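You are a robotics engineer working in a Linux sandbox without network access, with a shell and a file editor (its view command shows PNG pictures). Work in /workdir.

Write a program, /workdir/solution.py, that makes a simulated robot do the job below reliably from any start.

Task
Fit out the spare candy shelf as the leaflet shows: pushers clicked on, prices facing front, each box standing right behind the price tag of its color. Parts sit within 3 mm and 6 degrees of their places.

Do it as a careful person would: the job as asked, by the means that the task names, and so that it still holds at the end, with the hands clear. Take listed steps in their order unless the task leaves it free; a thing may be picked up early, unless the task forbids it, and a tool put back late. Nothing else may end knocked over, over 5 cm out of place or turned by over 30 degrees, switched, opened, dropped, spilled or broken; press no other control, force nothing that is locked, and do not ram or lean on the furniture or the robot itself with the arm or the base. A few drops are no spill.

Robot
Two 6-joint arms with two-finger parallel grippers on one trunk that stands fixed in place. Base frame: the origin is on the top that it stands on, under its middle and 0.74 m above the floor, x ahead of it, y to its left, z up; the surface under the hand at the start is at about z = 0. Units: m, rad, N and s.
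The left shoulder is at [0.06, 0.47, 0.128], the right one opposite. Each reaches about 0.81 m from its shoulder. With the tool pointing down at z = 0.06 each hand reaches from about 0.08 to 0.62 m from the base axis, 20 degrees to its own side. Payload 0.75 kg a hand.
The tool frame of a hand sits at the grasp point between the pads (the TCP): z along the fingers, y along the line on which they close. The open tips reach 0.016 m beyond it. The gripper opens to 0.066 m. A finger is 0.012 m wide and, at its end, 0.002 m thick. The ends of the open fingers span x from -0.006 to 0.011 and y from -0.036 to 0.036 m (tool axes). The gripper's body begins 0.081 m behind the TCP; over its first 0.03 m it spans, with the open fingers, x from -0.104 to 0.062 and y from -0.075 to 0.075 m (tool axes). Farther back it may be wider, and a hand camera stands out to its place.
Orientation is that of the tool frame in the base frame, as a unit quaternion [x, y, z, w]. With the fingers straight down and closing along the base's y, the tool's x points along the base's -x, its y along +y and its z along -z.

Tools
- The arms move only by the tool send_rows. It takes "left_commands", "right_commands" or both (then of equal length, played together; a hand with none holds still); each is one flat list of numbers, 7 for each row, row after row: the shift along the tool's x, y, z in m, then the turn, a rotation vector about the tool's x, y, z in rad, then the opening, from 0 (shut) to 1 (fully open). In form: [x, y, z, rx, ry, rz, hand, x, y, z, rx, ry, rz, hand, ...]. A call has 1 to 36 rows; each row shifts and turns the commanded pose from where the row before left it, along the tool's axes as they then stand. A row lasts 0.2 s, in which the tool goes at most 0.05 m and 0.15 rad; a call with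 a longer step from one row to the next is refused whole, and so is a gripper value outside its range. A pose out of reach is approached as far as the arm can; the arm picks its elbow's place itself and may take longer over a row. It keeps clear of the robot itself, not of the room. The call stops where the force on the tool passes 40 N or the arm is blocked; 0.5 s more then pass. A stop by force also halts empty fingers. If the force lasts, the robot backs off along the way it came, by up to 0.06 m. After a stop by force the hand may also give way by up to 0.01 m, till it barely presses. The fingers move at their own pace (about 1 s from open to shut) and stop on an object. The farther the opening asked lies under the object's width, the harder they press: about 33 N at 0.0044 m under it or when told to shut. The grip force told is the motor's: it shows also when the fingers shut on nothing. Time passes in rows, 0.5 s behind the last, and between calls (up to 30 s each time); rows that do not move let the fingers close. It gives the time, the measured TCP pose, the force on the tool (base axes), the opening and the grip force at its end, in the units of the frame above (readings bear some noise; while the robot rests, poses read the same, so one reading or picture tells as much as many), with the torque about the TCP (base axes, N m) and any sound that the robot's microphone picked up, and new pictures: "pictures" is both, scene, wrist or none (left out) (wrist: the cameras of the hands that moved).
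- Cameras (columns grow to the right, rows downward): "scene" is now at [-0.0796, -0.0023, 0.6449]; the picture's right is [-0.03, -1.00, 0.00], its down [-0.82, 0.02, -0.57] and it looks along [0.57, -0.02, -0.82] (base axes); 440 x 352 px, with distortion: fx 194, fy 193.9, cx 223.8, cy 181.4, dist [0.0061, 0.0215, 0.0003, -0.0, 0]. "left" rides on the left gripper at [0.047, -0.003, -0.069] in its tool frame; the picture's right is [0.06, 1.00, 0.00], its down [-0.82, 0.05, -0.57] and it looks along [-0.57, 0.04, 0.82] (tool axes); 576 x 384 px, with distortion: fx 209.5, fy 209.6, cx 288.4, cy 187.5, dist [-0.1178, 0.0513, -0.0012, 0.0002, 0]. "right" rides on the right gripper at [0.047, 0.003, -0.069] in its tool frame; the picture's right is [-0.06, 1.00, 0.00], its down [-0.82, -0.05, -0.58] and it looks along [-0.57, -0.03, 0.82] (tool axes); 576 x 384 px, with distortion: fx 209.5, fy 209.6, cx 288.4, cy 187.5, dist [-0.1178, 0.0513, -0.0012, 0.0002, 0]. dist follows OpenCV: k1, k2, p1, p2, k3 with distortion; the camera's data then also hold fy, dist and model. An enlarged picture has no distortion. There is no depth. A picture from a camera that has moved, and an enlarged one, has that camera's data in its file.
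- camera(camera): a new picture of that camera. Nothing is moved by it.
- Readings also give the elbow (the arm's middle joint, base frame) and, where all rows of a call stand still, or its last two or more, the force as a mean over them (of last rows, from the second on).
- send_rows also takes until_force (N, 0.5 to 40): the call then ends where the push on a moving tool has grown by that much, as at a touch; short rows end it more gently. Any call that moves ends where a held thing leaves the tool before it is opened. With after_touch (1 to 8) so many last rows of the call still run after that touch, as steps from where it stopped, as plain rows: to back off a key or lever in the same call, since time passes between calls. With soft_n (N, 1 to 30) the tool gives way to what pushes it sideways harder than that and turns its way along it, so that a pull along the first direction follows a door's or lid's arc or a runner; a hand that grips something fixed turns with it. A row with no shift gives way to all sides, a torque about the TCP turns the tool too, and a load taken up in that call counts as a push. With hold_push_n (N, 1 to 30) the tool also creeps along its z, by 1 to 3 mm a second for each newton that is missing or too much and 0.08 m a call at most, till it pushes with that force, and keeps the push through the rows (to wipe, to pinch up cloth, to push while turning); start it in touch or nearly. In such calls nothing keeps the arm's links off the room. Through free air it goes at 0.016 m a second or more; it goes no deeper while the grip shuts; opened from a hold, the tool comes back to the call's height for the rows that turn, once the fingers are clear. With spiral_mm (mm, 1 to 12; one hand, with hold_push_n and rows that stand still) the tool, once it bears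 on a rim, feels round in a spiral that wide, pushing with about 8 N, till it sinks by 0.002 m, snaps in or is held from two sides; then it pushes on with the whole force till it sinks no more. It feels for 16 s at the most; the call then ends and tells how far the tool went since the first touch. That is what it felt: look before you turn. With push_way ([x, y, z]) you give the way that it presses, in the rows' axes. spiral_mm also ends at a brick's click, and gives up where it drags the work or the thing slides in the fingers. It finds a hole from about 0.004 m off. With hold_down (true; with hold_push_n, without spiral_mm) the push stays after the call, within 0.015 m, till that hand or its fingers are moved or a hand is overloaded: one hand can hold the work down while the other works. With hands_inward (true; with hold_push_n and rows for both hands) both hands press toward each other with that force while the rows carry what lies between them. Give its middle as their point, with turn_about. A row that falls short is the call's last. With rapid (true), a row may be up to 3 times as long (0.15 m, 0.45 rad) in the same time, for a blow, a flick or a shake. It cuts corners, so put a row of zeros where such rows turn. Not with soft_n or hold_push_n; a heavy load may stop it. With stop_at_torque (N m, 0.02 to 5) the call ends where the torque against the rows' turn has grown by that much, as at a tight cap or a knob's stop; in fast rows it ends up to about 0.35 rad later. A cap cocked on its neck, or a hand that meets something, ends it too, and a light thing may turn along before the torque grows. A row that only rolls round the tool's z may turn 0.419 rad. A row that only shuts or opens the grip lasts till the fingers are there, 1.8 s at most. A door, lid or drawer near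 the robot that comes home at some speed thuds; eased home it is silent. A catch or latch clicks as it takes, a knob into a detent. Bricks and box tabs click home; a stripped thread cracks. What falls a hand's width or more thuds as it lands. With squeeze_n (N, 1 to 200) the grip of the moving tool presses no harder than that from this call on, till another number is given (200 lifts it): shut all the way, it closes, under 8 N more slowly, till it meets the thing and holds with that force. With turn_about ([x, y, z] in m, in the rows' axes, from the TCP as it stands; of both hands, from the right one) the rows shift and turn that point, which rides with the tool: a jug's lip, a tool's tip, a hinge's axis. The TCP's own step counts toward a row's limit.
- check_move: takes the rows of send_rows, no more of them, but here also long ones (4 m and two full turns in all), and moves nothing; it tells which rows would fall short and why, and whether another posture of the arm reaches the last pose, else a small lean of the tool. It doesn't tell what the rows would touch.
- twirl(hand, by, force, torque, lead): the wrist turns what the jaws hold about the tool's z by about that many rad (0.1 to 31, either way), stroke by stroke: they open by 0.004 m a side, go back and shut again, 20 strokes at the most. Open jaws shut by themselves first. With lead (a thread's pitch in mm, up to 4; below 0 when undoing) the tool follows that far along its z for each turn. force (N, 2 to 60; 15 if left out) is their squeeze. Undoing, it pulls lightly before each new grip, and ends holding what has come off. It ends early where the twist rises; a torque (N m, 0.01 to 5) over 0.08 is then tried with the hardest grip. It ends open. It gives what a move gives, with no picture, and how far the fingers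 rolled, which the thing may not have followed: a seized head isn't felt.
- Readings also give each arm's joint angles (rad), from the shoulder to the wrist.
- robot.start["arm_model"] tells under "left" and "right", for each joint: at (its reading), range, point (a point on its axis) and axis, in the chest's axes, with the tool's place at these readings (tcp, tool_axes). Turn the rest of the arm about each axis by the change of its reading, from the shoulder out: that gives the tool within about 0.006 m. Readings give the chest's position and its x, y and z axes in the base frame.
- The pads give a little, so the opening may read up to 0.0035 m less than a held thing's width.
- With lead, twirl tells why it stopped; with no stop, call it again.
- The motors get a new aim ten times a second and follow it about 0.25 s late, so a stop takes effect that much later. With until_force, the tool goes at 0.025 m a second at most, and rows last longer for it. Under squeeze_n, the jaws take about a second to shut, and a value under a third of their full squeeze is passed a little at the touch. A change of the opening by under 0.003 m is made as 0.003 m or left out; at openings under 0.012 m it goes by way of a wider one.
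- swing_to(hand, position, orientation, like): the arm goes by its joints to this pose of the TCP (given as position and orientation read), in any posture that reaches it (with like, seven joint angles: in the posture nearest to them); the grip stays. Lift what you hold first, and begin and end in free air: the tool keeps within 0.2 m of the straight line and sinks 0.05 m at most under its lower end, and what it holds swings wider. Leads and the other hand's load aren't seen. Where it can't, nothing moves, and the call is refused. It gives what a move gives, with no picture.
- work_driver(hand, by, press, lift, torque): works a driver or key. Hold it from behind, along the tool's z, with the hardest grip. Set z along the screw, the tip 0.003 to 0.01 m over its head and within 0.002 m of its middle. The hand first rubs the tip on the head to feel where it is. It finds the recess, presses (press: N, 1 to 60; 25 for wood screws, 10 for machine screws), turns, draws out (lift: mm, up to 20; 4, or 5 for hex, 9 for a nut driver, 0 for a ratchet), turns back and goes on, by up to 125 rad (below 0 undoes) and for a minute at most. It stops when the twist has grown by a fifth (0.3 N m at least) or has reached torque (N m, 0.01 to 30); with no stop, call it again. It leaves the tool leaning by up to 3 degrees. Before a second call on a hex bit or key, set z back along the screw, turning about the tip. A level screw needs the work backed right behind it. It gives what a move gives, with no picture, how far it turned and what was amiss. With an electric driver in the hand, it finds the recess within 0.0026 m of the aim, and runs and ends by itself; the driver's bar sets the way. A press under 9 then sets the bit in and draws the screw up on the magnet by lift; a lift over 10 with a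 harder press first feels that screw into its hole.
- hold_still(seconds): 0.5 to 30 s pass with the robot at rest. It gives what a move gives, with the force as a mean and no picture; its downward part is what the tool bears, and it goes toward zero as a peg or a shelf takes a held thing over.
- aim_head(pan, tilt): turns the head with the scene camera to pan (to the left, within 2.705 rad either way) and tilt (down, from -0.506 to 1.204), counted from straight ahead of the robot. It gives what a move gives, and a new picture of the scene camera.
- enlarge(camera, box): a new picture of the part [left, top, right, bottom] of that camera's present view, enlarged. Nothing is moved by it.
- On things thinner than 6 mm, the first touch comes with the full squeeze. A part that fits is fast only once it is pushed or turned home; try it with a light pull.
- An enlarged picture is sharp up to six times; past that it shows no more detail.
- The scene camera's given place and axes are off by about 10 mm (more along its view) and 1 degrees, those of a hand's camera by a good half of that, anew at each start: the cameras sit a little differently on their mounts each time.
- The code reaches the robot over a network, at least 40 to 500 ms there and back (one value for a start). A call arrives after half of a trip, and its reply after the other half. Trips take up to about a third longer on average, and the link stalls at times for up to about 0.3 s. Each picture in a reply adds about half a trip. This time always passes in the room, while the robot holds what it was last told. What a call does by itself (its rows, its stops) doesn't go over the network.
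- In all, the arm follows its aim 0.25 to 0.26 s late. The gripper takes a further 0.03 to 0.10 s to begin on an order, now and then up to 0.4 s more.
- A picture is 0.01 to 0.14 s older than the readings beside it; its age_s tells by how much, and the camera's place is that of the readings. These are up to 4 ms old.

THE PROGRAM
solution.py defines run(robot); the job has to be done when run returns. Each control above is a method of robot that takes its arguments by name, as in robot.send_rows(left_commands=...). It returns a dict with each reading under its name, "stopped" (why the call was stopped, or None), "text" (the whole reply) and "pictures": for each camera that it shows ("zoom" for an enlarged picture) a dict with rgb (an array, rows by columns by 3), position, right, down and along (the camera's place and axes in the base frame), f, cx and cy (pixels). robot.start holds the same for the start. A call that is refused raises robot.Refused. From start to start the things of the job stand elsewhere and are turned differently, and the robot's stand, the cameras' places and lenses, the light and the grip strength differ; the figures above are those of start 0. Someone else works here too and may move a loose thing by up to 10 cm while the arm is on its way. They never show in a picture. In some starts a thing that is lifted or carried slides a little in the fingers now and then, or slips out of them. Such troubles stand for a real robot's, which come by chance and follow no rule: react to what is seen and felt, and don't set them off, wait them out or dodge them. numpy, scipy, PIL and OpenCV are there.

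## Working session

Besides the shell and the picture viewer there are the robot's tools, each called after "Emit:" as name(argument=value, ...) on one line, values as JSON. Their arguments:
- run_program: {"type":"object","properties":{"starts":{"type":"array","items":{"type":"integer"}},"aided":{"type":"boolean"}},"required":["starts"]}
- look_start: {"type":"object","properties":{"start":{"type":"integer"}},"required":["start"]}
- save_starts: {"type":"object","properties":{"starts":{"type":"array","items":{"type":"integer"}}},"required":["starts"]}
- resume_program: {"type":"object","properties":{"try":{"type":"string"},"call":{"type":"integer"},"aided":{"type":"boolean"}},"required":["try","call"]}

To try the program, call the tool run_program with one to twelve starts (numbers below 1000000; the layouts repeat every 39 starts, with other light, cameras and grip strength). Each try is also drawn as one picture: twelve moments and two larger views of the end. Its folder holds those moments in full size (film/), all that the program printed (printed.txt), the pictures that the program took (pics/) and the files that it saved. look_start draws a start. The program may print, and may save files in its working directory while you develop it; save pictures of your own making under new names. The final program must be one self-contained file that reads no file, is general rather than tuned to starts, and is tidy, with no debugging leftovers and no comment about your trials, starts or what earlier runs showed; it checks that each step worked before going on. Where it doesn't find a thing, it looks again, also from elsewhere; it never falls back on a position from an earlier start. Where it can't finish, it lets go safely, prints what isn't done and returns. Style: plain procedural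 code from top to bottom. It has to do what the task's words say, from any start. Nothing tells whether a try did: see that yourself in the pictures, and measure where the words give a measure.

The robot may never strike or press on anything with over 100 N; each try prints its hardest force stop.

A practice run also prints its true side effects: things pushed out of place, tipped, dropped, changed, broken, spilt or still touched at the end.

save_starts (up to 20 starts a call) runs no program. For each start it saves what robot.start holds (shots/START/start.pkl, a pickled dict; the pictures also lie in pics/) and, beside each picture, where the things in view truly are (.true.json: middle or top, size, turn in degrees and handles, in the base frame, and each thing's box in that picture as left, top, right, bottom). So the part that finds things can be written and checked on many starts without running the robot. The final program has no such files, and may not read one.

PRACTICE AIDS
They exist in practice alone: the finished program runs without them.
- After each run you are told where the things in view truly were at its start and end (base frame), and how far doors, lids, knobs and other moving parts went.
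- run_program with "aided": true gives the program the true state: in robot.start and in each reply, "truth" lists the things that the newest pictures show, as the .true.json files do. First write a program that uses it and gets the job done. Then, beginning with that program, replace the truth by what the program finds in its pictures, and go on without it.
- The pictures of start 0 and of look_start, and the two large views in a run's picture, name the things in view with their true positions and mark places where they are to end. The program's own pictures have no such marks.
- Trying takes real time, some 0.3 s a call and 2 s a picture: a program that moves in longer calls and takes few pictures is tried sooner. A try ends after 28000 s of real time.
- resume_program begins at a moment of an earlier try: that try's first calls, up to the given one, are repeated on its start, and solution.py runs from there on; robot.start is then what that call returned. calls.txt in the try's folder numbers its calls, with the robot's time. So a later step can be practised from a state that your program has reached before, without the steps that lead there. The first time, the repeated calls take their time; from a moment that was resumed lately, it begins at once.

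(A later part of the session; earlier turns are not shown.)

```bash
cd /workdir && ls && wc -l src/* && cat build.py && cat src/d_motion.py
```

```text
ba.pkl
ba2.pkl
ba3.pkl
ba4.pkl
ba5.pkl
build.py
cal.pkl
dev
m1.png
m2.png
m3.png
m4.png
montage.py
pics
runs
scene.pkl
shots
solution.py
src
src_v1
src_v2
src_v3
src_v4
start0
   107 src/a_geometry.py
   166 src/b_shapes.py
   314 src/c_vision.py
   269 src/d_motion.py
   342 src/e_find.py
   511 src/f_skills.py
   164 src/g_main.py
    46 src/z_debug.py
  1919 total
import glob,sys
final='final' in sys.argv
src=''.join(open(f).read() for f in sorted(glob.glob('/workdir/src/[a-%s]_*.py'%('y' if final else 'z'))))
if final: src=''.join(l for l in src.splitlines(True) if not l.rstrip().endswith('#dbg'))
for f in sys.argv[1:]:
    if f.endswith('.py'): src+='\n\n'+open(f).read()
open('/workdir/solution.py','w').write(src);compile(src,'solution.py','exec');print(len(src.splitlines()),'lines')


# ---------------------------------------------------------------- driving the arms

PLAY = np.array([5, 10, 7.5, 2, 1.8, 4.5]) * 0.001
STIFFNESS = np.array([50, 240, 200, 33, 100, 10])
PARKED = np.array([0, -0.75, 2.2, 0, 1.6, 0])
MAST = np.array([(-0.25 * min(z, 0.25), 0, z, 0.055) for z in np.arange(0, 0.7, 0.05)])
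FEET = np.array([(*SHOULDER[hand][:2], z, radius) for hand in HANDS for z, radius in ((-0.02, 0.11), (0.07, 0.075))])
SENSES = np.array(list(itertools.product((-1, 0, 1), repeat=6)))


def jacobian(hand, q, point=np.eye(4)):
    """How a frame that rides on the tool moves along and about its own axes, for each joint."""
    T = links(hand, q + np.r_[np.zeros((1, 6)), np.eye(6) * 1e-5])[2] @ point
    D = inv(T[0]) @ T[1:]
    return np.c_[D[:, :3, 3], D[:, 2, 1], D[:, 0, 2], D[:, 1, 0]].T / 1e-5


def note_readings(arm, reply):
    """Merges the arm's pose and joint readings into one set of joint angles."""
    hand, mirror = arm['hand'], -SIDE[arm['hand']]
    q = angles(hand, frame(Rotation.from_quat(reply[hand + '_orientation']).as_matrix(), reply[hand + '_position']))
    read = np.array(reply[hand + '_joint angles'])[[0, 1, 3, 4, 5, 6]] * [mirror, 1, 1, mirror, 1, mirror] + JOINT_ZERO
    rows = jacobian(hand, q) * 0.0008 / spread(0.07, 0.07)[:, None]
    arm['q'] = q + np.linalg.solve(rows.T @ rows + np.eye(6), (read - q + np.pi) % (2 * np.pi) - np.pi)
    arm['width'] = reply[hand + '_grip_width']


def new_arm(hand, start):
    """'errors' holds how far the arm's foot, its six joints and its camera lie from their readings."""
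    arm = dict(hand=hand, errors=np.zeros(18), lead=np.zeros(6), opening=OPENING, part=None)
    note_readings(arm, start)
    arm['aim'] = arm['q']
    arm['mount'] = inv(links(hand, arm['q'])[2]) @ camera_place(start['pictures'][hand])
    return arm


def tool_pose(arm, q=None):
    q = arm['q'] if q is None else q
    return from_step(arm['errors'][:6]) @ links(arm['hand'], q + arm['errors'][6:12])[2]


def joints_for(arm, T):
    return angles(arm['hand'], inv(from_step(arm['errors'][:6])) @ T) - arm['errors'][6:12]


def camera_mount(arm):
    return arm['mount'] @ from_step(arm['errors'][12:])


def holder(world, part):
    return next((arm for arm in world['arms'].values() if arm['part'] is part), None)


def part_pose(world, part):
    arm = holder(world, part)
    return tool_pose(arm) @ arm['grip'] if arm else part['pose']


def row_lengths(hand, path):
    """The steps of a path of joint angles, in rows of an easy speed."""
    T = links(hand, path)[2]
    steps = inv(T[:-1]) @ T[1:]
    return np.maximum(norm(steps[:, :3, 3], axis=1) / 0.036, Rotation.from_matrix(steps[:, :3, :3]).magnitude() / 0.12)


def between(path, places):
    return np.stack([np.interp(places, np.arange(len(path)), joint) for joint in np.transpose(path)], -1)


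def command(world, arm, aims, **options):
    """Sends the rows that take the arm's aim through these joint angles. Raises RuntimeError if anything goes amiss."""
    hand = arm['hand']
    aims = np.r_[[arm['aim']], aims]
    pieces = np.ceil(row_lengths(hand, aims) / 1.15 + 1e-6).astype(int)
    T = links(hand, between(aims, np.r_[0, np.cumsum(np.repeat(1 / pieces, pieces))]))[2]
    rows = np.array([[*to_step(step), arm['opening'] / OPENING] for step in inv(T[:-1]) @ T[1:]])
    for first in range(0, len(rows), 36):
        try:
            reply = world['robot'].send_rows(**{hand + '_commands': rows[first:first + 36].ravel().tolist()}, **options)
        except world['robot'].Refused as refusal:
            raise RuntimeError(f'a move of the {hand} arm was refused: {refusal}')
        world['heard'] += str(reply.get('heard', ''))
        arm['aim'] = angles(hand, T[min(first + 36, len(rows))])
        trouble = reply['stopped'] or next((key for key in reply if 'reach' in key), None)
        if trouble:
            note_readings(arm, reply)
            arm['aim'], arm['lead'] = arm['q'], np.zeros(6)
        for each in world['arms'].values():
            note_readings(each, reply)
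            if each['part'] and each['width'] < 0.8 * each['held'] - 0.0006:
                trouble = f"the {each['part']['name']} slipped out"
                each['part'].update(pose=None, fallen=True)
                each['part'] = None
        if trouble:
            raise RuntimeError(f'the {hand} arm stopped: {trouble}')
    arm['aim'] = aims[-1]
    return reply


def drive(world, arm, path, pace=1.0):
    """Leads the joints along a path, each ahead of it by its play."""
    fine = between(path, np.linspace(0, len(path) - 1, 121))
    run = np.r_[0, np.cumsum(row_lengths(arm['hand'], fine) + 1e-9)]
    count = int(np.ceil(run[-1] / pace))
    knots = np.r_[0, 0.35, 1:count, count - 0.35, count] / count if count > 1 else np.array([0, 1.0])
    path = between(fine, np.interp(knots * run[-1], run, np.arange(121)))
    leads = [arm['lead']]
    for step in np.diff(path, axis=0):
        leads.append(np.where(abs(step) > 5e-4, np.sign(step) * PLAY, leads[-1]))
    reply = command(world, arm, np.r_[path + [leads[1], *leads[1:]], [path[-1] + leads[-1]] * 2])
    arm['lead'], arm['aim'] = leads[-1], arm['q'] + leads[-1]
    return reply


def straight(arm, start, goal):
    """Joint angles along a straight line between two tool poses."""
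    step = to_step(inv(start) @ goal)
    return joints_for(arm, np.array([start @ from_step(step * share) for share in np.linspace(0, 1, 13)]))


def slide(world, arm, goal, pace=0.5):
    path = straight(arm, tool_pose(arm), goal)
    if joint_room(path).min() < -0.1 or abs(np.diff(path, axis=0)).max() > 0.5:
        raise RuntimeError(f"the {arm['hand']} arm can't reach along its way")
    drive(world, arm, path, pace)


def glide(world, arm, point, goal, tolerances):
    """Brings a frame on the tool toward a goal nearby, by shifting the aim: small turns of it would come in jerks.

    Each joint follows only once its aim leads it by its play, so all ways in which they may move or rest are tried.
    """
    hand, before, lead = arm['hand'], arm['q'], arm['lead']
    miss = to_step(inv(tool_pose(arm) @ point) @ goal) / tolerances
    miss = (miss - np.clip(miss, -0.4, 0.4)) * [1, 1, 1, 0, 0, 0]
    effect = jacobian(hand, before + arm['errors'][6:12], point) / tolerances[:, None]
    rates = inv(jacobian(hand, arm['aim']))[:, :3]
    low, high = np.minimum(lead, -PLAY), np.maximum(lead, PLAY)
    rows = np.swapaxes((effect * abs(SENSES)[:, None]) @ rates, 1, 2)
    wanted = miss - (abs(SENSES) * (lead - np.where(SENSES > 0, high, low))) @ effect.T
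    pushes = np.linalg.solve(rows @ np.swapaxes(rows, 1, 2) + np.eye(3) / 0.015 ** 2, rows @ wanted[..., None])[..., 0]
    wound = lead + pushes @ rates.T
    steps = wound - np.clip(wound, low, high)
    doubt = 0.08 * PLAY * (steps * lead < 0) * norm(effect, axis=0)
    best = (((miss - steps @ effect.T) ** 2).sum(1) + (doubt ** 2).sum(1) + (norm(pushes, axis=1) / 0.015) ** 2).argmin()
    shares = [*np.linspace(0, 1, 2 + int(norm(pushes[best]) / 0.008))[1:], 1, 1, 1]
    reply = command(world, arm, angles(hand, links(hand, arm['aim'])[2] @ np.array([shift(*pushes[best] * k) for k in shares])))
    went = arm['q'] - before
    arm['lead'] = np.where(abs(went) > 0.0012, np.sign(went) * PLAY, np.clip(wound[best] - went, -2 * PLAY, 2 * PLAY))
    return reply


def missed(arm, point, goal, tolerances):
    """How many of its tolerances a frame on the tool is off a goal, along and about the goal's axes."""
    return abs(to_step(inv(goal) @ tool_pose(arm) @ point)) / tolerances


def settle(world, arm, point, goal, tolerances):
    for _ in range(7):
        if missed(arm, point, goal, tolerances)[:3].max() < 1:
            return
        glide(world, arm, point, goal, tolerances)


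def line_up(world, arm, point, goal, tolerances, way):
    """Comes to a goal along the vector way, again and again till the turn is right as well."""
    aimed = goal
    for _ in range(5):
        slide(world, arm, shift(*-way) @ aimed @ inv(point), 0.3)
        slide(world, arm, shift(*-way / 3) @ aimed @ inv(point), 0.2)
        glide(world, arm, point, goal, tolerances)
        if missed(arm, point, goal, tolerances)[3:].max() < 1:
            break
        aimed = aimed @ from_step(to_step(inv(tool_pose(arm) @ point) @ goal) * [0, 0, 0, 0.7, 0.7, 0.7])
    settle(world, arm, point, goal, tolerances)


def set_grip(world, arm, opening, **options):
    arm['opening'] = opening
    command(world, arm, [arm['aim']] * 2, **options)


def relax(world, arm):
    """Takes the aim back to where the arm is, so that it pushes no more."""
    arm['lead'] = np.zeros(6)
    command(world, arm, [arm['q']] * 2)


# ---------------------------------------------------------------- keeping clear

def placed(model, T):
    return model['planes'] @ inv(T)


def obstacles(world, *ignored):
    """The faces of all known things."""
    things = [(SHELF, world['shelf']), (LEAFLET, world['leaflet'])]
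    things += [(part['model'], part_pose(world, part)) for part in world['parts'] if not any(part is other for other in ignored)]
    return np.concatenate([np.zeros((0, FACES, 4))] + [placed(model, T) for model, T in things if T is not None])


def robot_balls(arm, q=None, width=None):
    q = arm['q'] if q is None else q
    links_balls = moved(from_step(arm['errors'][:6]), arm_balls(arm['hand'], q + arm['errors'][6:12]))
    return np.concatenate([moved(tool_pose(arm, q), hand_balls(arm['width'] if width is None else width)), links_balls], -2)


def gap_to(planes, balls, floor=0.0):
    """Least gap between each set of balls and the table or the things with these faces."""
    near = np.concatenate([plane_distance(planes, balls[i:i + 60, :, :3]) for i in range(0, len(balls), 60)])
    return (np.minimum(near, balls[..., 2] - floor) - balls[..., 3]).min(1)


def gap_to_robot(world, arm, balls, with_other=True):
    other = robot_balls(world['arms'][OTHER[arm['hand']]]) if with_other else MAST
    hand = balls[:, :FINGER_BALLS + len(PALM)]
    return np.minimum(ball_gap(balls[:, ::2], np.r_[MAST, other[::2]]), ball_gap(hand[:, ::2], FEET))


def clearance(world, arm, path, with_other=True):
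    """How far the arm, with what it holds, stays from everything else at each of these joint angles."""
    balls = robot_balls(arm, path)
    if arm['part']:
        points = arm['part']['model']['points'][::4]
        balls = np.concatenate([balls, moved(tool_pose(arm, path) @ arm['grip'], np.c_[points, 0 * points[:, 0]])], 1)
    return np.minimum(gap_to(obstacles(world, arm['part']), balls, RIM), gap_to_robot(world, arm, balls, with_other))


def route(world, arm, goal):
    """A path of joint angles to the goal that keeps clear, by way of one higher place if need be."""
    start = arm['q']
    ends = tool_pose(arm, np.array([start, goal]))[:, :3, 3]
    ends_gap = clearance(world, arm, np.array([start, goal]))
    chance = np.random.default_rng(0)
    middles = start + (goal - start) * chance.uniform(0.05, 0.95, (150, 1))
    middles += chance.normal(0, [0.3, 0.25, 0.3, 0.4, 0.3, 0.3], (150, 6)) * chance.uniform(0.2, 1.5, (150, 1))
    middles = np.r_[[(start + goal) / 2], np.clip(middles - [0, 0.15, 0, 0, 0, 0], JOINT_LOW + 0.05, JOINT_HIGH - 0.05)]
    for middle in sorted(middles, key=lambda q: norm(q - start) + norm(goal - q)):
        for count in (11, 61):
            path = between([start, middle, goal], np.linspace(0, 2, count))
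            away = norm(tool_pose(arm, path)[:, None, :3, 3] - ends, axis=2)
            if (clearance(world, arm, path) < np.minimum((ends_gap + 0.1 * away).min(1) - 0.003, 0.025)).any():
                break
        else:
            return [start, middle, goal]
    return None


def travel(world, arm, goal):
    """Moves through free air to the joint angles goal; the other arm makes room if it is in the way."""
    other = world['arms'][OTHER[arm['hand']]]
    blocked = not other['part'] and ball_gap(robot_balls(arm, goal), robot_balls(other)) < 0.03
    path = None if blocked else route(world, arm, goal)
    if path is None and not other['part'] and norm(other['q'] - PARKED) > 0.2:
        way_out = route(world, other, PARKED)
        if way_out:
            drive(world, other, way_out)
        path = route(world, arm, goal)
    if path is None:
        raise RuntimeError(f"no free way for the {arm['hand']} arm")
    drive(world, arm, path, 0.7 if arm['part'] else 1.0)


def park(world):
    for arm in world['arms'].values():
        if not arm['part'] and norm(arm['q'] - PARKED) > 0.2:
            travel(world, arm, PARKED)
```

```bash
cd /workdir && cat src/f_skills.py
```

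```text
# ---------------------------------------------------------------- ways to hold the parts (millimetres)

STAND_OFF = 0.06
LIFT = 0.07
PADS = np.array([0.002, 0, TIP / 2])


def pinches(closing, width, outward, tips, leans=range(-60, 61, 15), cost=0.0):
    """Grasps that close along one axis, with the fingertips at one of these places, coming from outward or leaning."""
    grasps = []
    for tip, lean, flip in itertools.product(tips, leans, (1, -1)):
        inward = -Rotation.from_rotvec(closing * lean * DEG).apply(outward)
        pose = frame(np.c_[np.cross(flip * closing, inward), flip * closing, inward], np.array(tip) * MM) @ shift(-0.002, 0, -TIP)
        grasps.append((pose, width * MM, cost + abs(lean) / 120))
    return grasps


def grasp_table(model, grasps, least_gap=0.001):
    poses, widths, costs = map(np.array, zip(*grasps))
    openings = np.minimum(widths + 0.012, OPENING)
    balls = moved(poses, np.array([hand_balls(opening) for opening in openings]))
    keep = (plane_distance(model['planes'], balls[..., :3]) - balls[..., 3]).min(1) > least_gap
    costs = costs + norm(apply(poses, [PADS])[:, 0] - model['middle'], axis=1) / 0.04
    return dict(poses=poses[keep], widths=widths[keep], openings=openings[keep], balls=balls[keep], costs=costs[keep])


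def both(grasps_on):
    return grasps_on(1) + grasps_on(-1)


DIVIDER_GRASPS = grasp_table(DIVIDER, pinches(Y, 3, Z, [(x, 0, 37) for x in (-50, -25, 0, 25, 50)])
                             + pinches(Y, 3, -Z, [(x, 0, 21) for x in (-35, 0, 35)])
                             + both(lambda s: pinches(Z, 58, s * Y, [(x, -s * 0.8, 29) for x in range(-48, 49, 12)], [0], 2)))
PUSHER_GRASPS = grasp_table(PUSHER, pinches(X, 3.8, Z, [(-18.3, y, 45) for y in (-12, 0, 12)])
                            + both(lambda s: pinches(X, 3.8, s * Y, [(-18.3, s * 11, z) for z in (28, 48)]))
                            + pinches(Y, 30, X, [(-4, 0, 7)], range(-45, 46, 15), 0.5) + pinches(Y, 30, -Z, [(0, 0, 13)], cost=1)
                            + pinches(Y, 56, -X, [(-8, 0, 30)], cost=2))
TAG_GRASPS = grasp_table(TAGS['red'], pinches(X, 3, Z, [(0, y, z) for y in (-17, -9, 0, 9, 17) for z in (22, 26)], range(-56, 57, 8))
                         + pinches(X, 3, -Z, [(0, 0, 15)]) + both(lambda s: pinches(X, 3, s * Y, [(0, s * 9, 19)]))
                         + both(lambda s: pinches(Y, 50, s * X, [(-s * 0.8, 0, z) for z in (8, 19, 30)], (-20, -8, 0, 8, 20), 2))
                         + both(lambda s: pinches(Z, 38, s * X, [(-s * 0.8, y, 19) for y in (-18, 18)], (-8, 0, 8), 2)))
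BOX_GRASPS = grasp_table(BOXES['red'], pinches(X, 26, Z, [(0, y, z) for y in (-12, 0, 12) for z in (66, 72)])
                         + pinches(X, 26, -Z, [(0, 0, 24)]) + both(lambda s: pinches(X, 26, s * Y, [(0, s * 6, z) for z in (26, 66)]))
                         + both(lambda s: pinches(Y, 62, s * X, [(0, 0, z) for z in (26, 36, 46, 56, 66)], range(-30, 31, 15), 3)))

# For each kind, as heights over the shelf's foot: where it is carried in, meets its rim, is let go, rests, and how low it may be led.
# Its way in lists, for some heights, how far back it keeps, how far its front is tipped down and which point (x, z) is steered.
# 'push' is the force that tells that it has come down; 'play' is how freely it can move once it is in its place;
# 'slack' is how far from there it may be seen.
KINDS = {
    'divider': dict(grasps=DIVIDER_GRASPS, turns=(0, np.pi), squeeze=200, push=4.5, slack=0.003,
                    entry=0.088, rim=0.037, release=0.02, seat=0.005, lowest=0.019,
                    way=[(20, 1.7, 9, 0, 0), (31, 0.8, 9, 0, 0), (33.5, 0.6, 9, -96, 0)],
                    tolerances=spread([0.6, 0.3, 1], [0.8, 0.8, 0.35]), play=spread([0.1, 0.1, 1], [0.05, 1, 0.05])),
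    'pusher': dict(grasps=PUSHER_GRASPS, turns=(0,), squeeze=200, push=4.5,
                   entry=0.074, rim=0.016, release=0.009, seat=0.009, lowest=0.003, way=[(9, 0, 0, 0, 0)],
                   tolerances=spread([0.3, 0.3, 1], [0.7, 0.7, 0.8])),
    'tag': dict(grasps=TAG_GRASPS, turns=(0,), squeeze=200, push=6, slack=0.0028,
                entry=0.05, rim=0.02, release=0.008, seat=0.008, lowest=0.002, way=[(8, 0, 0, 0, 0)],
                tolerances=spread([0.3, 0.35, 1], [0.7, 1.0, 0.5]), play=spread([0.3, 0.3, 0.7], [1, 3, 0.2])),
    'box': dict(grasps=BOX_GRASPS, turns=(0, np.pi), squeeze=9, push=3.5, slack=0.0023,
                entry=0.072, rim=0.0218, release=0.005, seat=0.005, lowest=0.0057, way=[(12, -0.4, 0, 0, 46), (20, 2, 0, 0, 0)],
                tolerances=spread([0.5, 0.5, 1.2], [0.8, 0.8, 0.8]), play=spread([3, 3, 0.02], [0.02, 0.02, 3])),
}


# ---------------------------------------------------------------- choosing the grasps

def awkwardness(q):
    return 0.25 / np.maximum(joint_room(q) + 0.1, 0.01)


def grasp_costs(world, arm, part, grasps, T, lift):
    """How awkward each grasp is with the part at the pose T; infinite where the hand can't come, go or lift."""
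    tools = T @ grasps['poses']
    q = joints_for(arm, np.array([tools, tools @ shift(z=-STAND_OFF / 2), tools @ shift(z=-STAND_OFF), shift(z=lift) @ tools]))
    costs = np.full(len(tools), np.inf)
    planes, ground = obstacles(world, part), apply(T, part['model']['corners'])[:, 2].min()
    for i in np.flatnonzero((joint_room(q).min(0) > 0.03) & (abs(q - q[0]).max((0, 2)) < 0.9)):
        balls = np.r_[robot_balls(arm, q[:, i], grasps['openings'][i]), robot_balls(arm, q[:1, i], grasps['widths'][i])]
        gap = min(gap_to(planes, balls[:, :FINGER_BALLS], min(ground, TRAY_FLOOR) - 0.002).min(),
                  gap_to(planes, balls[:, FINGER_BALLS:], RIM).min() - 0.004, gap_to_robot(world, arm, balls, False).min() - 0.01)
        if gap > 0.001:
            costs[i] = grasps['costs'][i] + awkwardness(q[:, i]).max() + 0.003 / gap
    return costs


def on_way_in(kind, z):
    """The part's pose over its place when it is at the height z, and the point of it that is steered there."""
    heights, *columns = np.transpose(kind['way'])
    back, tip, steered_x, steered_z = (np.interp(z / MM, heights, column) for column in columns)
    return shift(back * MM, 0, z) @ turn(1, -tip * DEG), shift(steered_x * MM, 0, steered_z * MM)


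def seat_pose(world, part, place):
    return world['shelf'] @ shift(*place, KINDS[part['kind']]['seat'])


def placing_costs(world, arm, part, grasps, place):
    """The cost of each grasp at the place, for each way round that the part fits there."""
    kind = KINDS[part['kind']]
    middle = shift(z=part['model']['middle'][2])
    T = seat_pose(world, part, place) @ middle @ frame(on_way_in(kind, kind['rim'])[0][:3, :3]) @ inv(middle)
    return np.array([grasp_costs(world, arm, part, grasps, T @ turn(2, angle), kind['entry'] - kind['seat']) for angle in kind['turns']])


def present_grasp(arm):
    return grasp_table(arm['part']['model'], [(inv(arm['grip']), arm['held'], 0)], -1)


def sharing_costs(grasps, others):
    """For each two grasps, how awkward it is for both hands to hold the part at once."""
    if 'sharing' not in grasps:
        balls = others['balls'].astype(np.float32)
        gaps = np.array([ball_gap(balls, one) for one in grasps['balls'].astype(np.float32)])
        grasps['sharing'] = np.where(gaps > 0.004, 4 + 0.02 / np.maximum(gaps, 0.004), np.inf)
    return grasps['sharing']


MEETINGS = np.array([frame(R, place) for R in Rotation.random(900, 0).as_matrix()
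                     for place in ((0.22, 0, 0.2), (0.3, 0, 0.2), (0.28, 0.08, 0.22), (0.28, -0.08, 0.22))])


def meeting(world, part, giver, held, taken):
    """Joint angles at which the giver offers the part, held by the tool pose held, for the other hand's grasp taken."""
    taker, grasps = world['arms'][OTHER[giver['hand']]], KINDS[part['kind']]['grasps']
    poses = MEETINGS @ shift(*-part['model']['middle'])
    tools = poses @ held, poses @ grasps['poses'][taken]
    q = np.array([joints_for(arm, np.array([T, T @ shift(z=-STAND_OFF)])) for arm, T in zip((giver, taker), tools)])
    costs = awkwardness(q).max(1).sum(0) + sum(T[:, 2, 2] for T in tools) + 0.15 * abs(q[:, 0, :, 3]).sum(0)
    costs[(joint_room(q).min((0, 1)) < 0.15) | (abs(q[:, 0] - q[:, 1]).max((0, 2)) > 0.9)] = np.inf
    planes = obstacles(world, part)
    for i in np.argsort(costs)[:min(40, np.isfinite(costs).sum())]:
        mine, theirs = robot_balls(giver, q[0, :, i], 0.03), robot_balls(taker, q[1, :, i], 0.03)
        if (min(gap_to(planes, mine, RIM).min(), gap_to(planes, theirs, RIM).min(), gap_to_robot(world, giver, mine, False).min(),
                gap_to_robot(world, taker, theirs, False).min()) > 0.025
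                and ball_gap(mine[:, FINGER_BALLS:], theirs[0, FINGER_BALLS:]).min() > 0.015):
            return q[0, 0, i]
    return None


def plan(world, part, place):
    """The cheapest chain of (hand, grasp) that takes the part from where it is to its place, with its cost."""
    arms, grasps, giver = world['arms'], KINDS[part['kind']]['grasps'], holder(world, part)
    last = {hand: placing_costs(world, arm, part, grasps, place).min(0) for hand, arm in arms.items()}
    if giver:
        opening, first = present_grasp(giver), {giver['hand']: np.zeros(1)}
        direct = {giver['hand']: placing_costs(world, giver, part, opening, place).min(0) + 8 * giver['attempts']}
    else:
        opening, first = grasps, {hand: grasp_costs(world, arm, part, grasps, part['pose'], LIFT) + part['shunned'][hand]
                                  for hand, arm in arms.items()}
        direct = {hand: first[hand] + last[hand] for hand in HANDS}
    chains = [(costs.min(), [(hand, costs.argmin())]) for hand, costs in direct.items()]
    if min(chains)[0] > 9:
        passing = sharing_costs(grasps, grasps) + grasps['costs'][:, None] + 1
        rest, tails = last, {hand: [[(hand, j)] for j in range(len(passing))] for hand in HANDS}
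        for _ in range(3):
            for hand in first:
                total = first[hand][:, None] + sharing_costs(opening, grasps) + rest[OTHER[hand]] + part['shunned'][OTHER[hand]]
                chains += [(total[i, j], [(hand, i)] + tails[OTHER[hand]][j])
                           for i, j in zip(*np.unravel_index(np.argsort(total, None)[:40], total.shape))]
            onward = {hand: passing + rest[OTHER[hand]] for hand in HANDS}
            rest = {hand: onward[hand].min(1) for hand in HANDS}
            tails = {hand: [[(hand, j)] + tails[OTHER[hand]][k] for j, k in enumerate(onward[hand].argmin(1))] for hand in HANDS}
    for cost, chain in sorted(chains, key=lambda item: item[0]):
        if cost < np.inf and all(meeting(world, part, arms[hand], table['poses'][i], j) is not None
                                 for table, (hand, i), (_, j) in zip((opening, grasps, grasps), chain, chain[1:])):
            return cost, chain
    return np.inf, []


# ---------------------------------------------------------------- taking a part

IN_THE_HAND = spread([3, 1.2, 3], [1, 6, 1])


def rise(world, arm, height):
    """Goes straight up, as far as the arm reaches."""
    path = straight(arm, tool_pose(arm), shift(z=height) @ tool_pose(arm))
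    count = np.cumprod(joint_room(path) > min(0, joint_room(path[0]) - 0.05)).sum()
    if count > 1:
        drive(world, arm, path[:count], 0.5)


def let_go(world, arm):
    """Opens the fingers a little and draws them back."""
    part = arm['part']
    if part:
        part['pose'], arm['part'] = part_pose(world, part), None
    set_grip(world, arm, min(arm['width'] + 0.013, OPENING))
    slide(world, arm, tool_pose(arm) @ shift(z=-STAND_OFF))


def slid_poses(model, expected, pads, views, others):
    """The poses into which a part may have slid and swung between the pads that best suit the views from the side."""
    poses = pads @ turn(1, np.arange(-0.6, 0.6, 0.005 / model['size'])) @ inv(pads) @ expected
    slides = slide_grid(pads[:3, [0, 2]].T, 0.024, 0.002)
    scores = sum(slide_scores(model, poses, view, np.log(view['rgb'] + 20) @ model['tint'], others, slides, 0.002)
                 * abs(unit(view['T'][:3, 3] - pads[:3, 3]) @ pads[:3, 1]) for view in views)
    guesses = []
    for _ in range(14):
        i, j = np.unravel_index(scores.argmax(), scores.shape)
        scores[max(i - 1, 0):i + 2, norm(slides - slides[j], axis=1) < 0.005] = 0
        guesses.append(shift(*slides[j]) @ poses[i])
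    return guesses


def see_grip(world, arm, views):
    """Measures how the part sits in the hand, where it may have slid."""
    model, others, pads = arm['part']['model'], obstacles(world, arm['part']), tool_pose(arm) @ shift(*PADS)
    expected, results = part_pose(world, arm['part']), []
    for widely in (False, True):
        for start in slid_poses(model, expected, pads, views, others) if widely else [expected]:
            T = fit(model, start, views, others, belief(start, pads, IN_THE_HAND), (5, 3, 2, 1.2, 0.8, 0.6))[0]
            slid = norm(apply(T, model['corners']) - apply(expected, model['corners']), axis=1).mean()
            results.append((likeness(model, T, views, others) - 2 * slid, T))
        score, T = ranked(results)[0]
        if score > 0.55 and model is not DIVIDER:
            break
    dbg(world, 'grip', arm['part'], T, views, f"like {score:.2f} moved {st(inv(tool_pose(arm)) @ T @ inv(arm['grip']))}")  #dbg
    if score < 0.3:
        raise RuntimeError(f"the {arm['part']['name']} can't be made out in the hand")
    arm['grip'] = inv(tool_pose(arm)) @ T


def held_views(world, arm):
    corners = apply(part_pose(world, arm['part']), arm['part']['model']['corners'])
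    return [look(world, camera, corners) for camera in (arm['hand'], 'scene')]


def show(world, arm):
    """Holds a part's faces up to the head in turn, until its print has been read."""
    part, poses = arm['part'], MEETINGS @ shift(*-arm['part']['model']['middle'])
    for side in (1, -1, 1, -1):
        q = joints_for(arm, poses @ inv(arm['grip']))
        facing = side * (unit(MEETINGS[:, :3, 3] - world['scene'][:3, 3]) * poses[:, :3, 0]).sum(1)
        costs = awkwardness(q) - 2 * facing + world['chance'].random(len(q))
        q = q[np.argsort(costs)[:30]]
        q = q[(joint_room(q) > 0.05) & (clearance(world, arm, q, False) > 0.03)]
        if len(q):
            travel(world, arm, q[0])
            views = held_views(world, arm)
            see_grip(world, arm, views)
            for view in views:
                read_print(world, part, view)
        if not part['unread']:
            return
    raise RuntimeError(f"the print of the {part['name']} can't be made out")


def put_down(world, arm):
    """Lays the held part down where it was taken from or in front of the shelf, as it will lie firmly if the hand can."""
    part, grasp = arm['part'], present_grasp(arm)
    poses = [shift(*spot, TRAY_FLOOR + 0.002) @ turn(2, angle) @ rest for rest in part['model']['rests'][::-1] + leaning_poses(part['model'])
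             for spot in (part['origin'], (0.14, 0.1), (0.14, -0.1)) for angle in np.arange(0, 360, 30) * DEG]
    others = obstacles(world, part)
    for T in poses:
        if plane_distance(others, apply(T, part['model']['points'])).min() > 0.01 and grasp_costs(world, arm, part, grasp, T, LIFT)[0] < np.inf:
            travel(world, arm, joints_for(arm, shift(z=LIFT) @ T @ inv(arm['grip'])))
            slide(world, arm, T @ inv(arm['grip']), 0.3)
            let_go(world, arm)
            part.update(pose=None, fallen=True)
            return
    raise RuntimeError(f"there is no room to put the {part['name']} down")


def close_on(world, arm, part, index):
    """Steers the open fingers round a part by the hand's camera and shuts them. Gives the part's pose."""
    kind, model = KINDS[part['kind']], part['model']
    grasp, width = kind['grasps']['poses'][index], kind['grasps']['widths'][index]
    pose, others = part_pose(world, part), obstacles(world, part)
    for back in (0.03, 0):
        views = [look(world, arm['hand'], apply(pose, model['corners']))]
        found = best_poses(model, [pose], views, others, spread(3, 2) if holder(world, part) else spread([5, 5, 2], [1, 1, 4]))
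        dbg(world, 'take', part, found[0][1] if found else pose, views, f"like {found[0][0]:.2f} moved {st(inv(pose) @ found[0][1])}" if found else 'none')  #dbg
        if not found or found[0][0] < (0.28 if holder(world, part) else 0.4):
            if not holder(world, part):
                doubt(world, part)
            raise RuntimeError(f"the {part['name']} is not where it was")
        pose = found[0][1]
        goal = pose @ grasp @ shift(z=-back)
        slide(world, arm, goal, 0.3)
        if norm(tool_pose(arm)[:3, 3] - goal[:3, 3]) > 0.008:
            raise RuntimeError(f"something is in the way of the fingers at the {part['name']}")
        settle(world, arm, np.eye(4), goal, spread([1.5, 0.8, 1.5], [1, 1.5, 0.8]))
    by_edges = width > 10 * np.ptp(model['corners'], axis=0).min()
    if by_edges:
        glide(world, arm, np.eye(4), goal @ shift(z=0.003), spread(1, 1))
    set_grip(world, arm, 0, squeeze_n=15 if by_edges else kind['squeeze'])
    note('   closed', arm['width'], st(inv(goal) @ tool_pose(arm)))  #dbg
    if abs(arm['width'] - width + 0.001) > 0.0015 + 0.08 * width:
        raise RuntimeError(f"the fingers missed the {part['name']}")
    return pose


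def take(world, arm, part, index):
    """Takes a part that stands free or that the other hand offers."""
    grasps, giver = KINDS[part['kind']]['grasps'], holder(world, part)
    grasp = grasps['poses'][index]
    stand_off = part_pose(world, part) @ grasp @ shift(z=-STAND_OFF)
    set_grip(world, arm, grasps['openings'][index])
    travel(world, arm, joints_for(arm, stand_off))
    try:
        pose = close_on(world, arm, part, index)
    except RuntimeError:
        part['shunned'][arm['hand']][index] += 1.5
        set_grip(world, arm, grasps['openings'][index])
        slide(world, arm, stand_off)
        raise
    grip = from_step(to_step(inv(tool_pose(arm)) @ pose @ grasp) * [1, 0, 1, 0, 1, 0]) @ inv(grasp)
    arm.update(part=part, grip=grip, held=arm['width'], attempts=0)
    if giver:
        giver['part'] = None
        let_go(world, giver)
    else:
        part['origin'] = middle_of(part['model'], pose)[:2]
        rise(world, arm, LIFT)


# ---------------------------------------------------------------- setting a part into the shelf

SIGHT_TURNS = np.array([turn(2, bearing) @ turn(1, np.pi / 2 + pitch) @ turn(2, roll) @ shift(z=-distance)
                        for bearing, pitch, roll, distance in itertools.product(np.arange(0, 360, 15) * DEG, np.array([25, 40, 55]) * DEG,
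                                                                                np.arange(0, 360, 45) * DEG, (0.2, 0.27))])


def watch(world, arm, points, busy):
    """Takes the hand's camera to where it sees these points from another side than the head, clear of the busy balls."""
    middle = points.mean(0)
    aside = frame(Rotation.align_vectors([Z], [CLEAR_RAY])[0].as_matrix())
    cameras = shift(*middle) @ SIGHT_TURNS @ aside
    q = joints_for(arm, cameras @ inv(camera_mount(arm)))
    cameras, q = cameras[joint_room(q) > 0.1], q[joint_room(q) > 0.1]
    planes, balls = obstacles(world, world['arms'][OTHER[arm['hand']]]['part']), robot_balls(arm, q, OPENING)
    clear = (gap_to(planes, balls, RIM) > 0.03) & (gap_to_robot(world, arm, balls, False) > 0.03) & (ball_gap(balls[:, ::2], busy[::2]) > 0.04)
    choices = []
    for camera, joints, own in zip(cameras[clear], q[clear], balls[clear]):
        eye, local = camera[:3, 3], apply(inv(camera), points)
        seen = (abs(local[:, 1]) < 0.85 * local[:, 2]) & ~behind_pieces(planes, eye, points, 0, 0.001)
        seen &= ~behind_balls(np.r_[busy, own[:FINGER_BALLS]], eye, points)
        apart = norm(np.cross(unit(eye - middle), unit(world['scene'][:3, 3] - middle)))
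        choices.append((seen.mean() * (0.3 + apart) - 0.8 * norm(eye - middle) - 0.03 * norm(joints - arm['q']), joints))
    for _, joints in ranked(choices)[:6]:
        if route(world, arm, joints):
            set_grip(world, arm, OPENING)
            travel(world, arm, joints)
            return


def fitted_shelf(world, parts):
    """The shelf and these parts in it as one shape."""
    model = dict(SHELF)
    for part in parts:
        T, own = inv(world['shelf']) @ part['pose'], part['model']
        more = dict(own, points=apply(T, own['points']), planes=placed(own, T), sign=0 * own['sign'], weight=0.2 * own['weight'],
                    **{key: own[key] @ T[:3, :3].T for key in ('along', 'upper', 'lower')})
        for key in ('points', 'along', 'upper', 'lower', 'rounding', 'sign', 'weight', 'creased', 'top', 'planes'):
            model[key] = np.concatenate([model[key], more[key]])
    return model


def shelf_views(world, part, points):
    """Views of these points of a part from the head and the hands, each placed exactly by the shelf that it shows."""
    fixed = [other for other in world['parts'] if other['place'] and other['kind'] != 'box' and other is not part]
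    shelf, model, others = world['shelf'], fitted_shelf(world, fixed), obstacles(world, *fixed)[len(SHELF['planes']):]
    prior = belief(shelf, shift(*points.mean(0)), spread(2, 0.4))
    views = []
    for camera in ['scene'] + [hand for hand, arm in world['arms'].items() if norm(arm['q'] - PARKED) > 0.2]:
        view = look(world, camera, points, 0.035)
        T, share, _ = fit(model, shelf, [view], others, prior, (3, 2, 1.2, 0.8, 0.6))
        note('    view', camera, '%.2f' % share, st(inv(shift(*points.mean(0))) @ T @ inv(shelf) @ shift(*points.mean(0))))  #dbg
        if share > 0.25:
            view['T'] = shelf @ inv(T) @ view['T']
            views.append(view)
    return views


def height(arm):
    return (tool_pose(arm) @ arm['grip'])[2, 3]


def lower(world, arm, kind, site):
    """Lowers the held part in small steps along its way in. True if something bears it before the way ends."""
    forces, heights = [], []
    while len(heights) < 45 and height(arm) > kind['lowest']:
        pose, steered = on_way_in(kind, max(height(arm) - 0.0022, kind['lowest'] - 0.0007))
        reply = glide(world, arm, arm['grip'] @ steered, site @ pose @ steered, kind['tolerances'] * [1, 1, 0.7, 2, 2, 2])
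        forces.append(reply[arm['hand'] + '_mean force'][2])
        heights.append(height(arm))
        note('     lower', st(inv(site @ pose @ steered) @ tool_pose(arm) @ arm['grip'] @ steered)[[0, 1, 3, 4, 5]], 'z %.1f' % (1000 * height(arm)), np.array(reply[arm['hand'] + '_mean force']), extra(reply))  #dbg
        limit = kind['push'] if heights[-1] < kind['release'] + 0.004 else 4.5
        if forces[-1] > max(forces[:2]) + limit or (len(heights) > 8 and heights[-9] - heights[-1] < 0.0008):
            return True
    return False


def press_home(world, arm):
    """Pushes harder and harder from the fingertips toward the stud, until the pusher snaps on."""
    for newtons in (10, 15, 20, 25, 29, 33, 36):
        if 'snap' in world['heard']:
            return
        stud = (arm['grip'] @ shift(z=0.004))[:3, 3]
        torques = jacobian(arm['hand'], arm['q'], shift(*stud))[:3].T @ (newtons * unit(stud - PADS - 0.012 * arm['grip'][:3, 2]))
        reply = command(world, arm, np.array([arm['q'] + torques / STIFFNESS] * 4))
        note('     press', newtons, st(inv(world['shelf']) @ tool_pose(arm) @ arm['grip']), reply[arm['hand'] + '_mean force'], extra(reply))  #dbg


def is_down(world, arm, place, slack):
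    """Is the held part where it can be let go, with all of its lower corners down?"""
    kind, corners = KINDS[arm['part']['kind']], arm['part']['model']['corners']
    pose, steered = on_way_in(kind, kind['release'])
    miss = inv(world['shelf'] @ shift(*place) @ pose) @ part_pose(world, arm['part'])
    step = to_step(inv(steered) @ miss @ steered)
    return norm(step[:2]) < slack and norm(step[3:]) < 3.5 * DEG and apply(miss, corners[corners[:, 2] == 0])[:, 2].max() < 0.0027


def check_place(world, part, views, guesses=()):
    """Counts a part as loose again unless the views show it at its place, a tag with its price to the front."""
    kind, model, seat, others = KINDS[part['kind']], part['model'], part['pose'], obstacles(world, part)
    fits = [fit(model, T, views, others, belief(T, T @ shift(z=0.006), kind['play']), (6, 4, 2.5, 1.5, 1))[0] for T in (seat, *guesses)]
    score, T = ranked([(likeness(model, T, views, others), T) for T in fits])[0]
    miss = to_step(shift(*-model['middle']) @ inv(seat) @ T @ shift(*model['middle']))
    dbg(world, 'done' if guesses else 'stock', part, T, views if guesses else [], f"like {score:.2f} off {st(from_step(miss))}")  #dbg
    if score < 0.3:
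        part.update(place=None, pose=None, fallen=True)
    elif norm([*miss[:2], max(miss[2], 0)]) > kind['slack'] or norm(miss[3:]) > 5.8 * DEG:
        part.update(place=None, pose=T)
    elif part['kind'] == 'tag' and print_bands(model, T, views[0], others)[0, 1] < 0.7 * PLAIN:
        part.update(place=None, pose=T, unread=True)
    if not part['place']: note('   ASTRAY', part['name'])  #dbg


def measure(world, arm, place):
    """Sees where the shelf stands and how the part sits in the hand."""
    part = arm['part']
    follow_shelf(world)
    corners = apply(np.array([part_pose(world, part), seat_pose(world, part, place)]), part['model']['corners'])
    see_grip(world, arm, shelf_views(world, part, corners.reshape(-1, 3)))


def hover(world, arm, place, aside):
    """Takes the held part up to where it is carried in, and from there lines it up just over its rim."""
    kind, site = KINDS[arm['part']['kind']], world['shelf'] @ shift(*place) @ aside
    if height(arm) < kind['entry'] - 0.01:
        rise(world, arm, kind['entry'] - height(arm))
    slide(world, arm, site @ on_way_in(kind, kind['entry'] - 0.004)[0] @ inv(arm['grip']), 0.3)
    pose, steered = on_way_in(kind, kind['rim'] + 0.009)
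    line_up(world, arm, arm['grip'] @ steered, site @ pose @ steered, kind['tolerances'] * [3, 3, 2, 1, 1, 1], -0.012 * Z)
    measure(world, arm, place)


# How far aside a part is tried, one time after the other: along x, along y, and at its ends by turning it.
FEELERS = np.array([(0, 0, 0), (0, 0, 0), (0.3, 0.3, 0), (0, 0, -0.5), (-0.3, -0.3, -0.5), (0.3, -0.5, -0.5),
                    (0, 0, 0.5), (-0.3, 0.5, 0.5), (0, -0.8, 0.5), (0.7, 0.2, 0), (-0.7, -0.2, 0), (0, 0.8, 0)]) * MM


def feel_in(world, arm, part, place):
    """Lowers the part till it sits. Where it comes down on a rim, it is lifted a little and tried a hair aside."""
    kind, askew = KINDS[part['kind']], False
    for count, feeler in enumerate(FEELERS):
        aside = shift(*feeler[:2]) @ turn(2, 2 * feeler[2] / part['model']['size'])
        if askew or count % 3 == 0:
            hover(world, arm, place, aside)
        site = world['shelf'] @ shift(*place) @ aside
        borne = lower(world, arm, kind, site)
        if part['kind'] == 'pusher':
            if height(arm) < kind['release'] + 0.004:
                press_home(world, arm)
                relax(world, arm)
            if 'snap' in world['heard']:
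                return
        elif height(arm) < kind['release'] + 0.004:
            if borne:
                relax(world, arm)
            measure(world, arm, place)
            if is_down(world, arm, place, 0.0013 if part['kind'] == 'box' and count < 3 else 0.0024):
                return
        note('   NOT IN', st(inv(seat_pose(world, part, place)) @ part_pose(world, part)))  #dbg
        lifted = site @ shift(z=0.007) @ on_way_in(kind, height(arm))[0]
        settle(world, arm, arm['grip'], lifted, kind['tolerances'] * [3, 3, 1.5, 2, 2, 2])
        measure(world, arm, place)
        askew = missed(arm, arm['grip'], lifted, kind['tolerances'])[3:].max() > 3.5
    raise RuntimeError(f"the {part['name']} doesn't go in")


def set_in(world, arm, part, place):
    """Carries the held part over its place, sets it in while the other hand watches, and lets go."""
    kind, model = KINDS[part['kind']], part['model']
    arm['attempts'] += 1
    arm['grip'] = arm['grip'] @ turn(2, kind['turns'][placing_costs(world, arm, part, present_grasp(arm), place).argmin()])
    entry = world['shelf'] @ shift(*place) @ on_way_in(kind, kind['entry'])[0]
    over, seat = (shift(z=z - kind['entry']) @ entry for z in (kind['rim'] + 0.009, kind['seat']))
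    travel(world, arm, joints_for(arm, entry @ inv(arm['grip'])))
    busy = robot_balls(arm, joints_for(arm, np.array([entry, seat]) @ inv(arm['grip']))).reshape(-1, 4)
    watch(world, world['arms'][OTHER[arm['hand']]], apply(over, model['points'][model['points'][:, 2] < 0.02][::5]), busy)
    measure(world, arm, place)
    world['heard'] = ''
    try:
        feel_in(world, arm, part, place)
    except RuntimeError:
        if part['kind'] != 'pusher' or 'snap' not in world['heard']:
            raise
    released, arm['part'] = part_pose(world, part), None
    part.update(place=place, pose=seat_pose(world, part, place), fallen=False)
    let_go(world, arm)
    rise(world, arm, 0.04)
    if part['kind'] != 'pusher':
        follow_shelf(world)
        check_place(world, part, shelf_views(world, part, apply(part['pose'], model['corners'])), [released])
```

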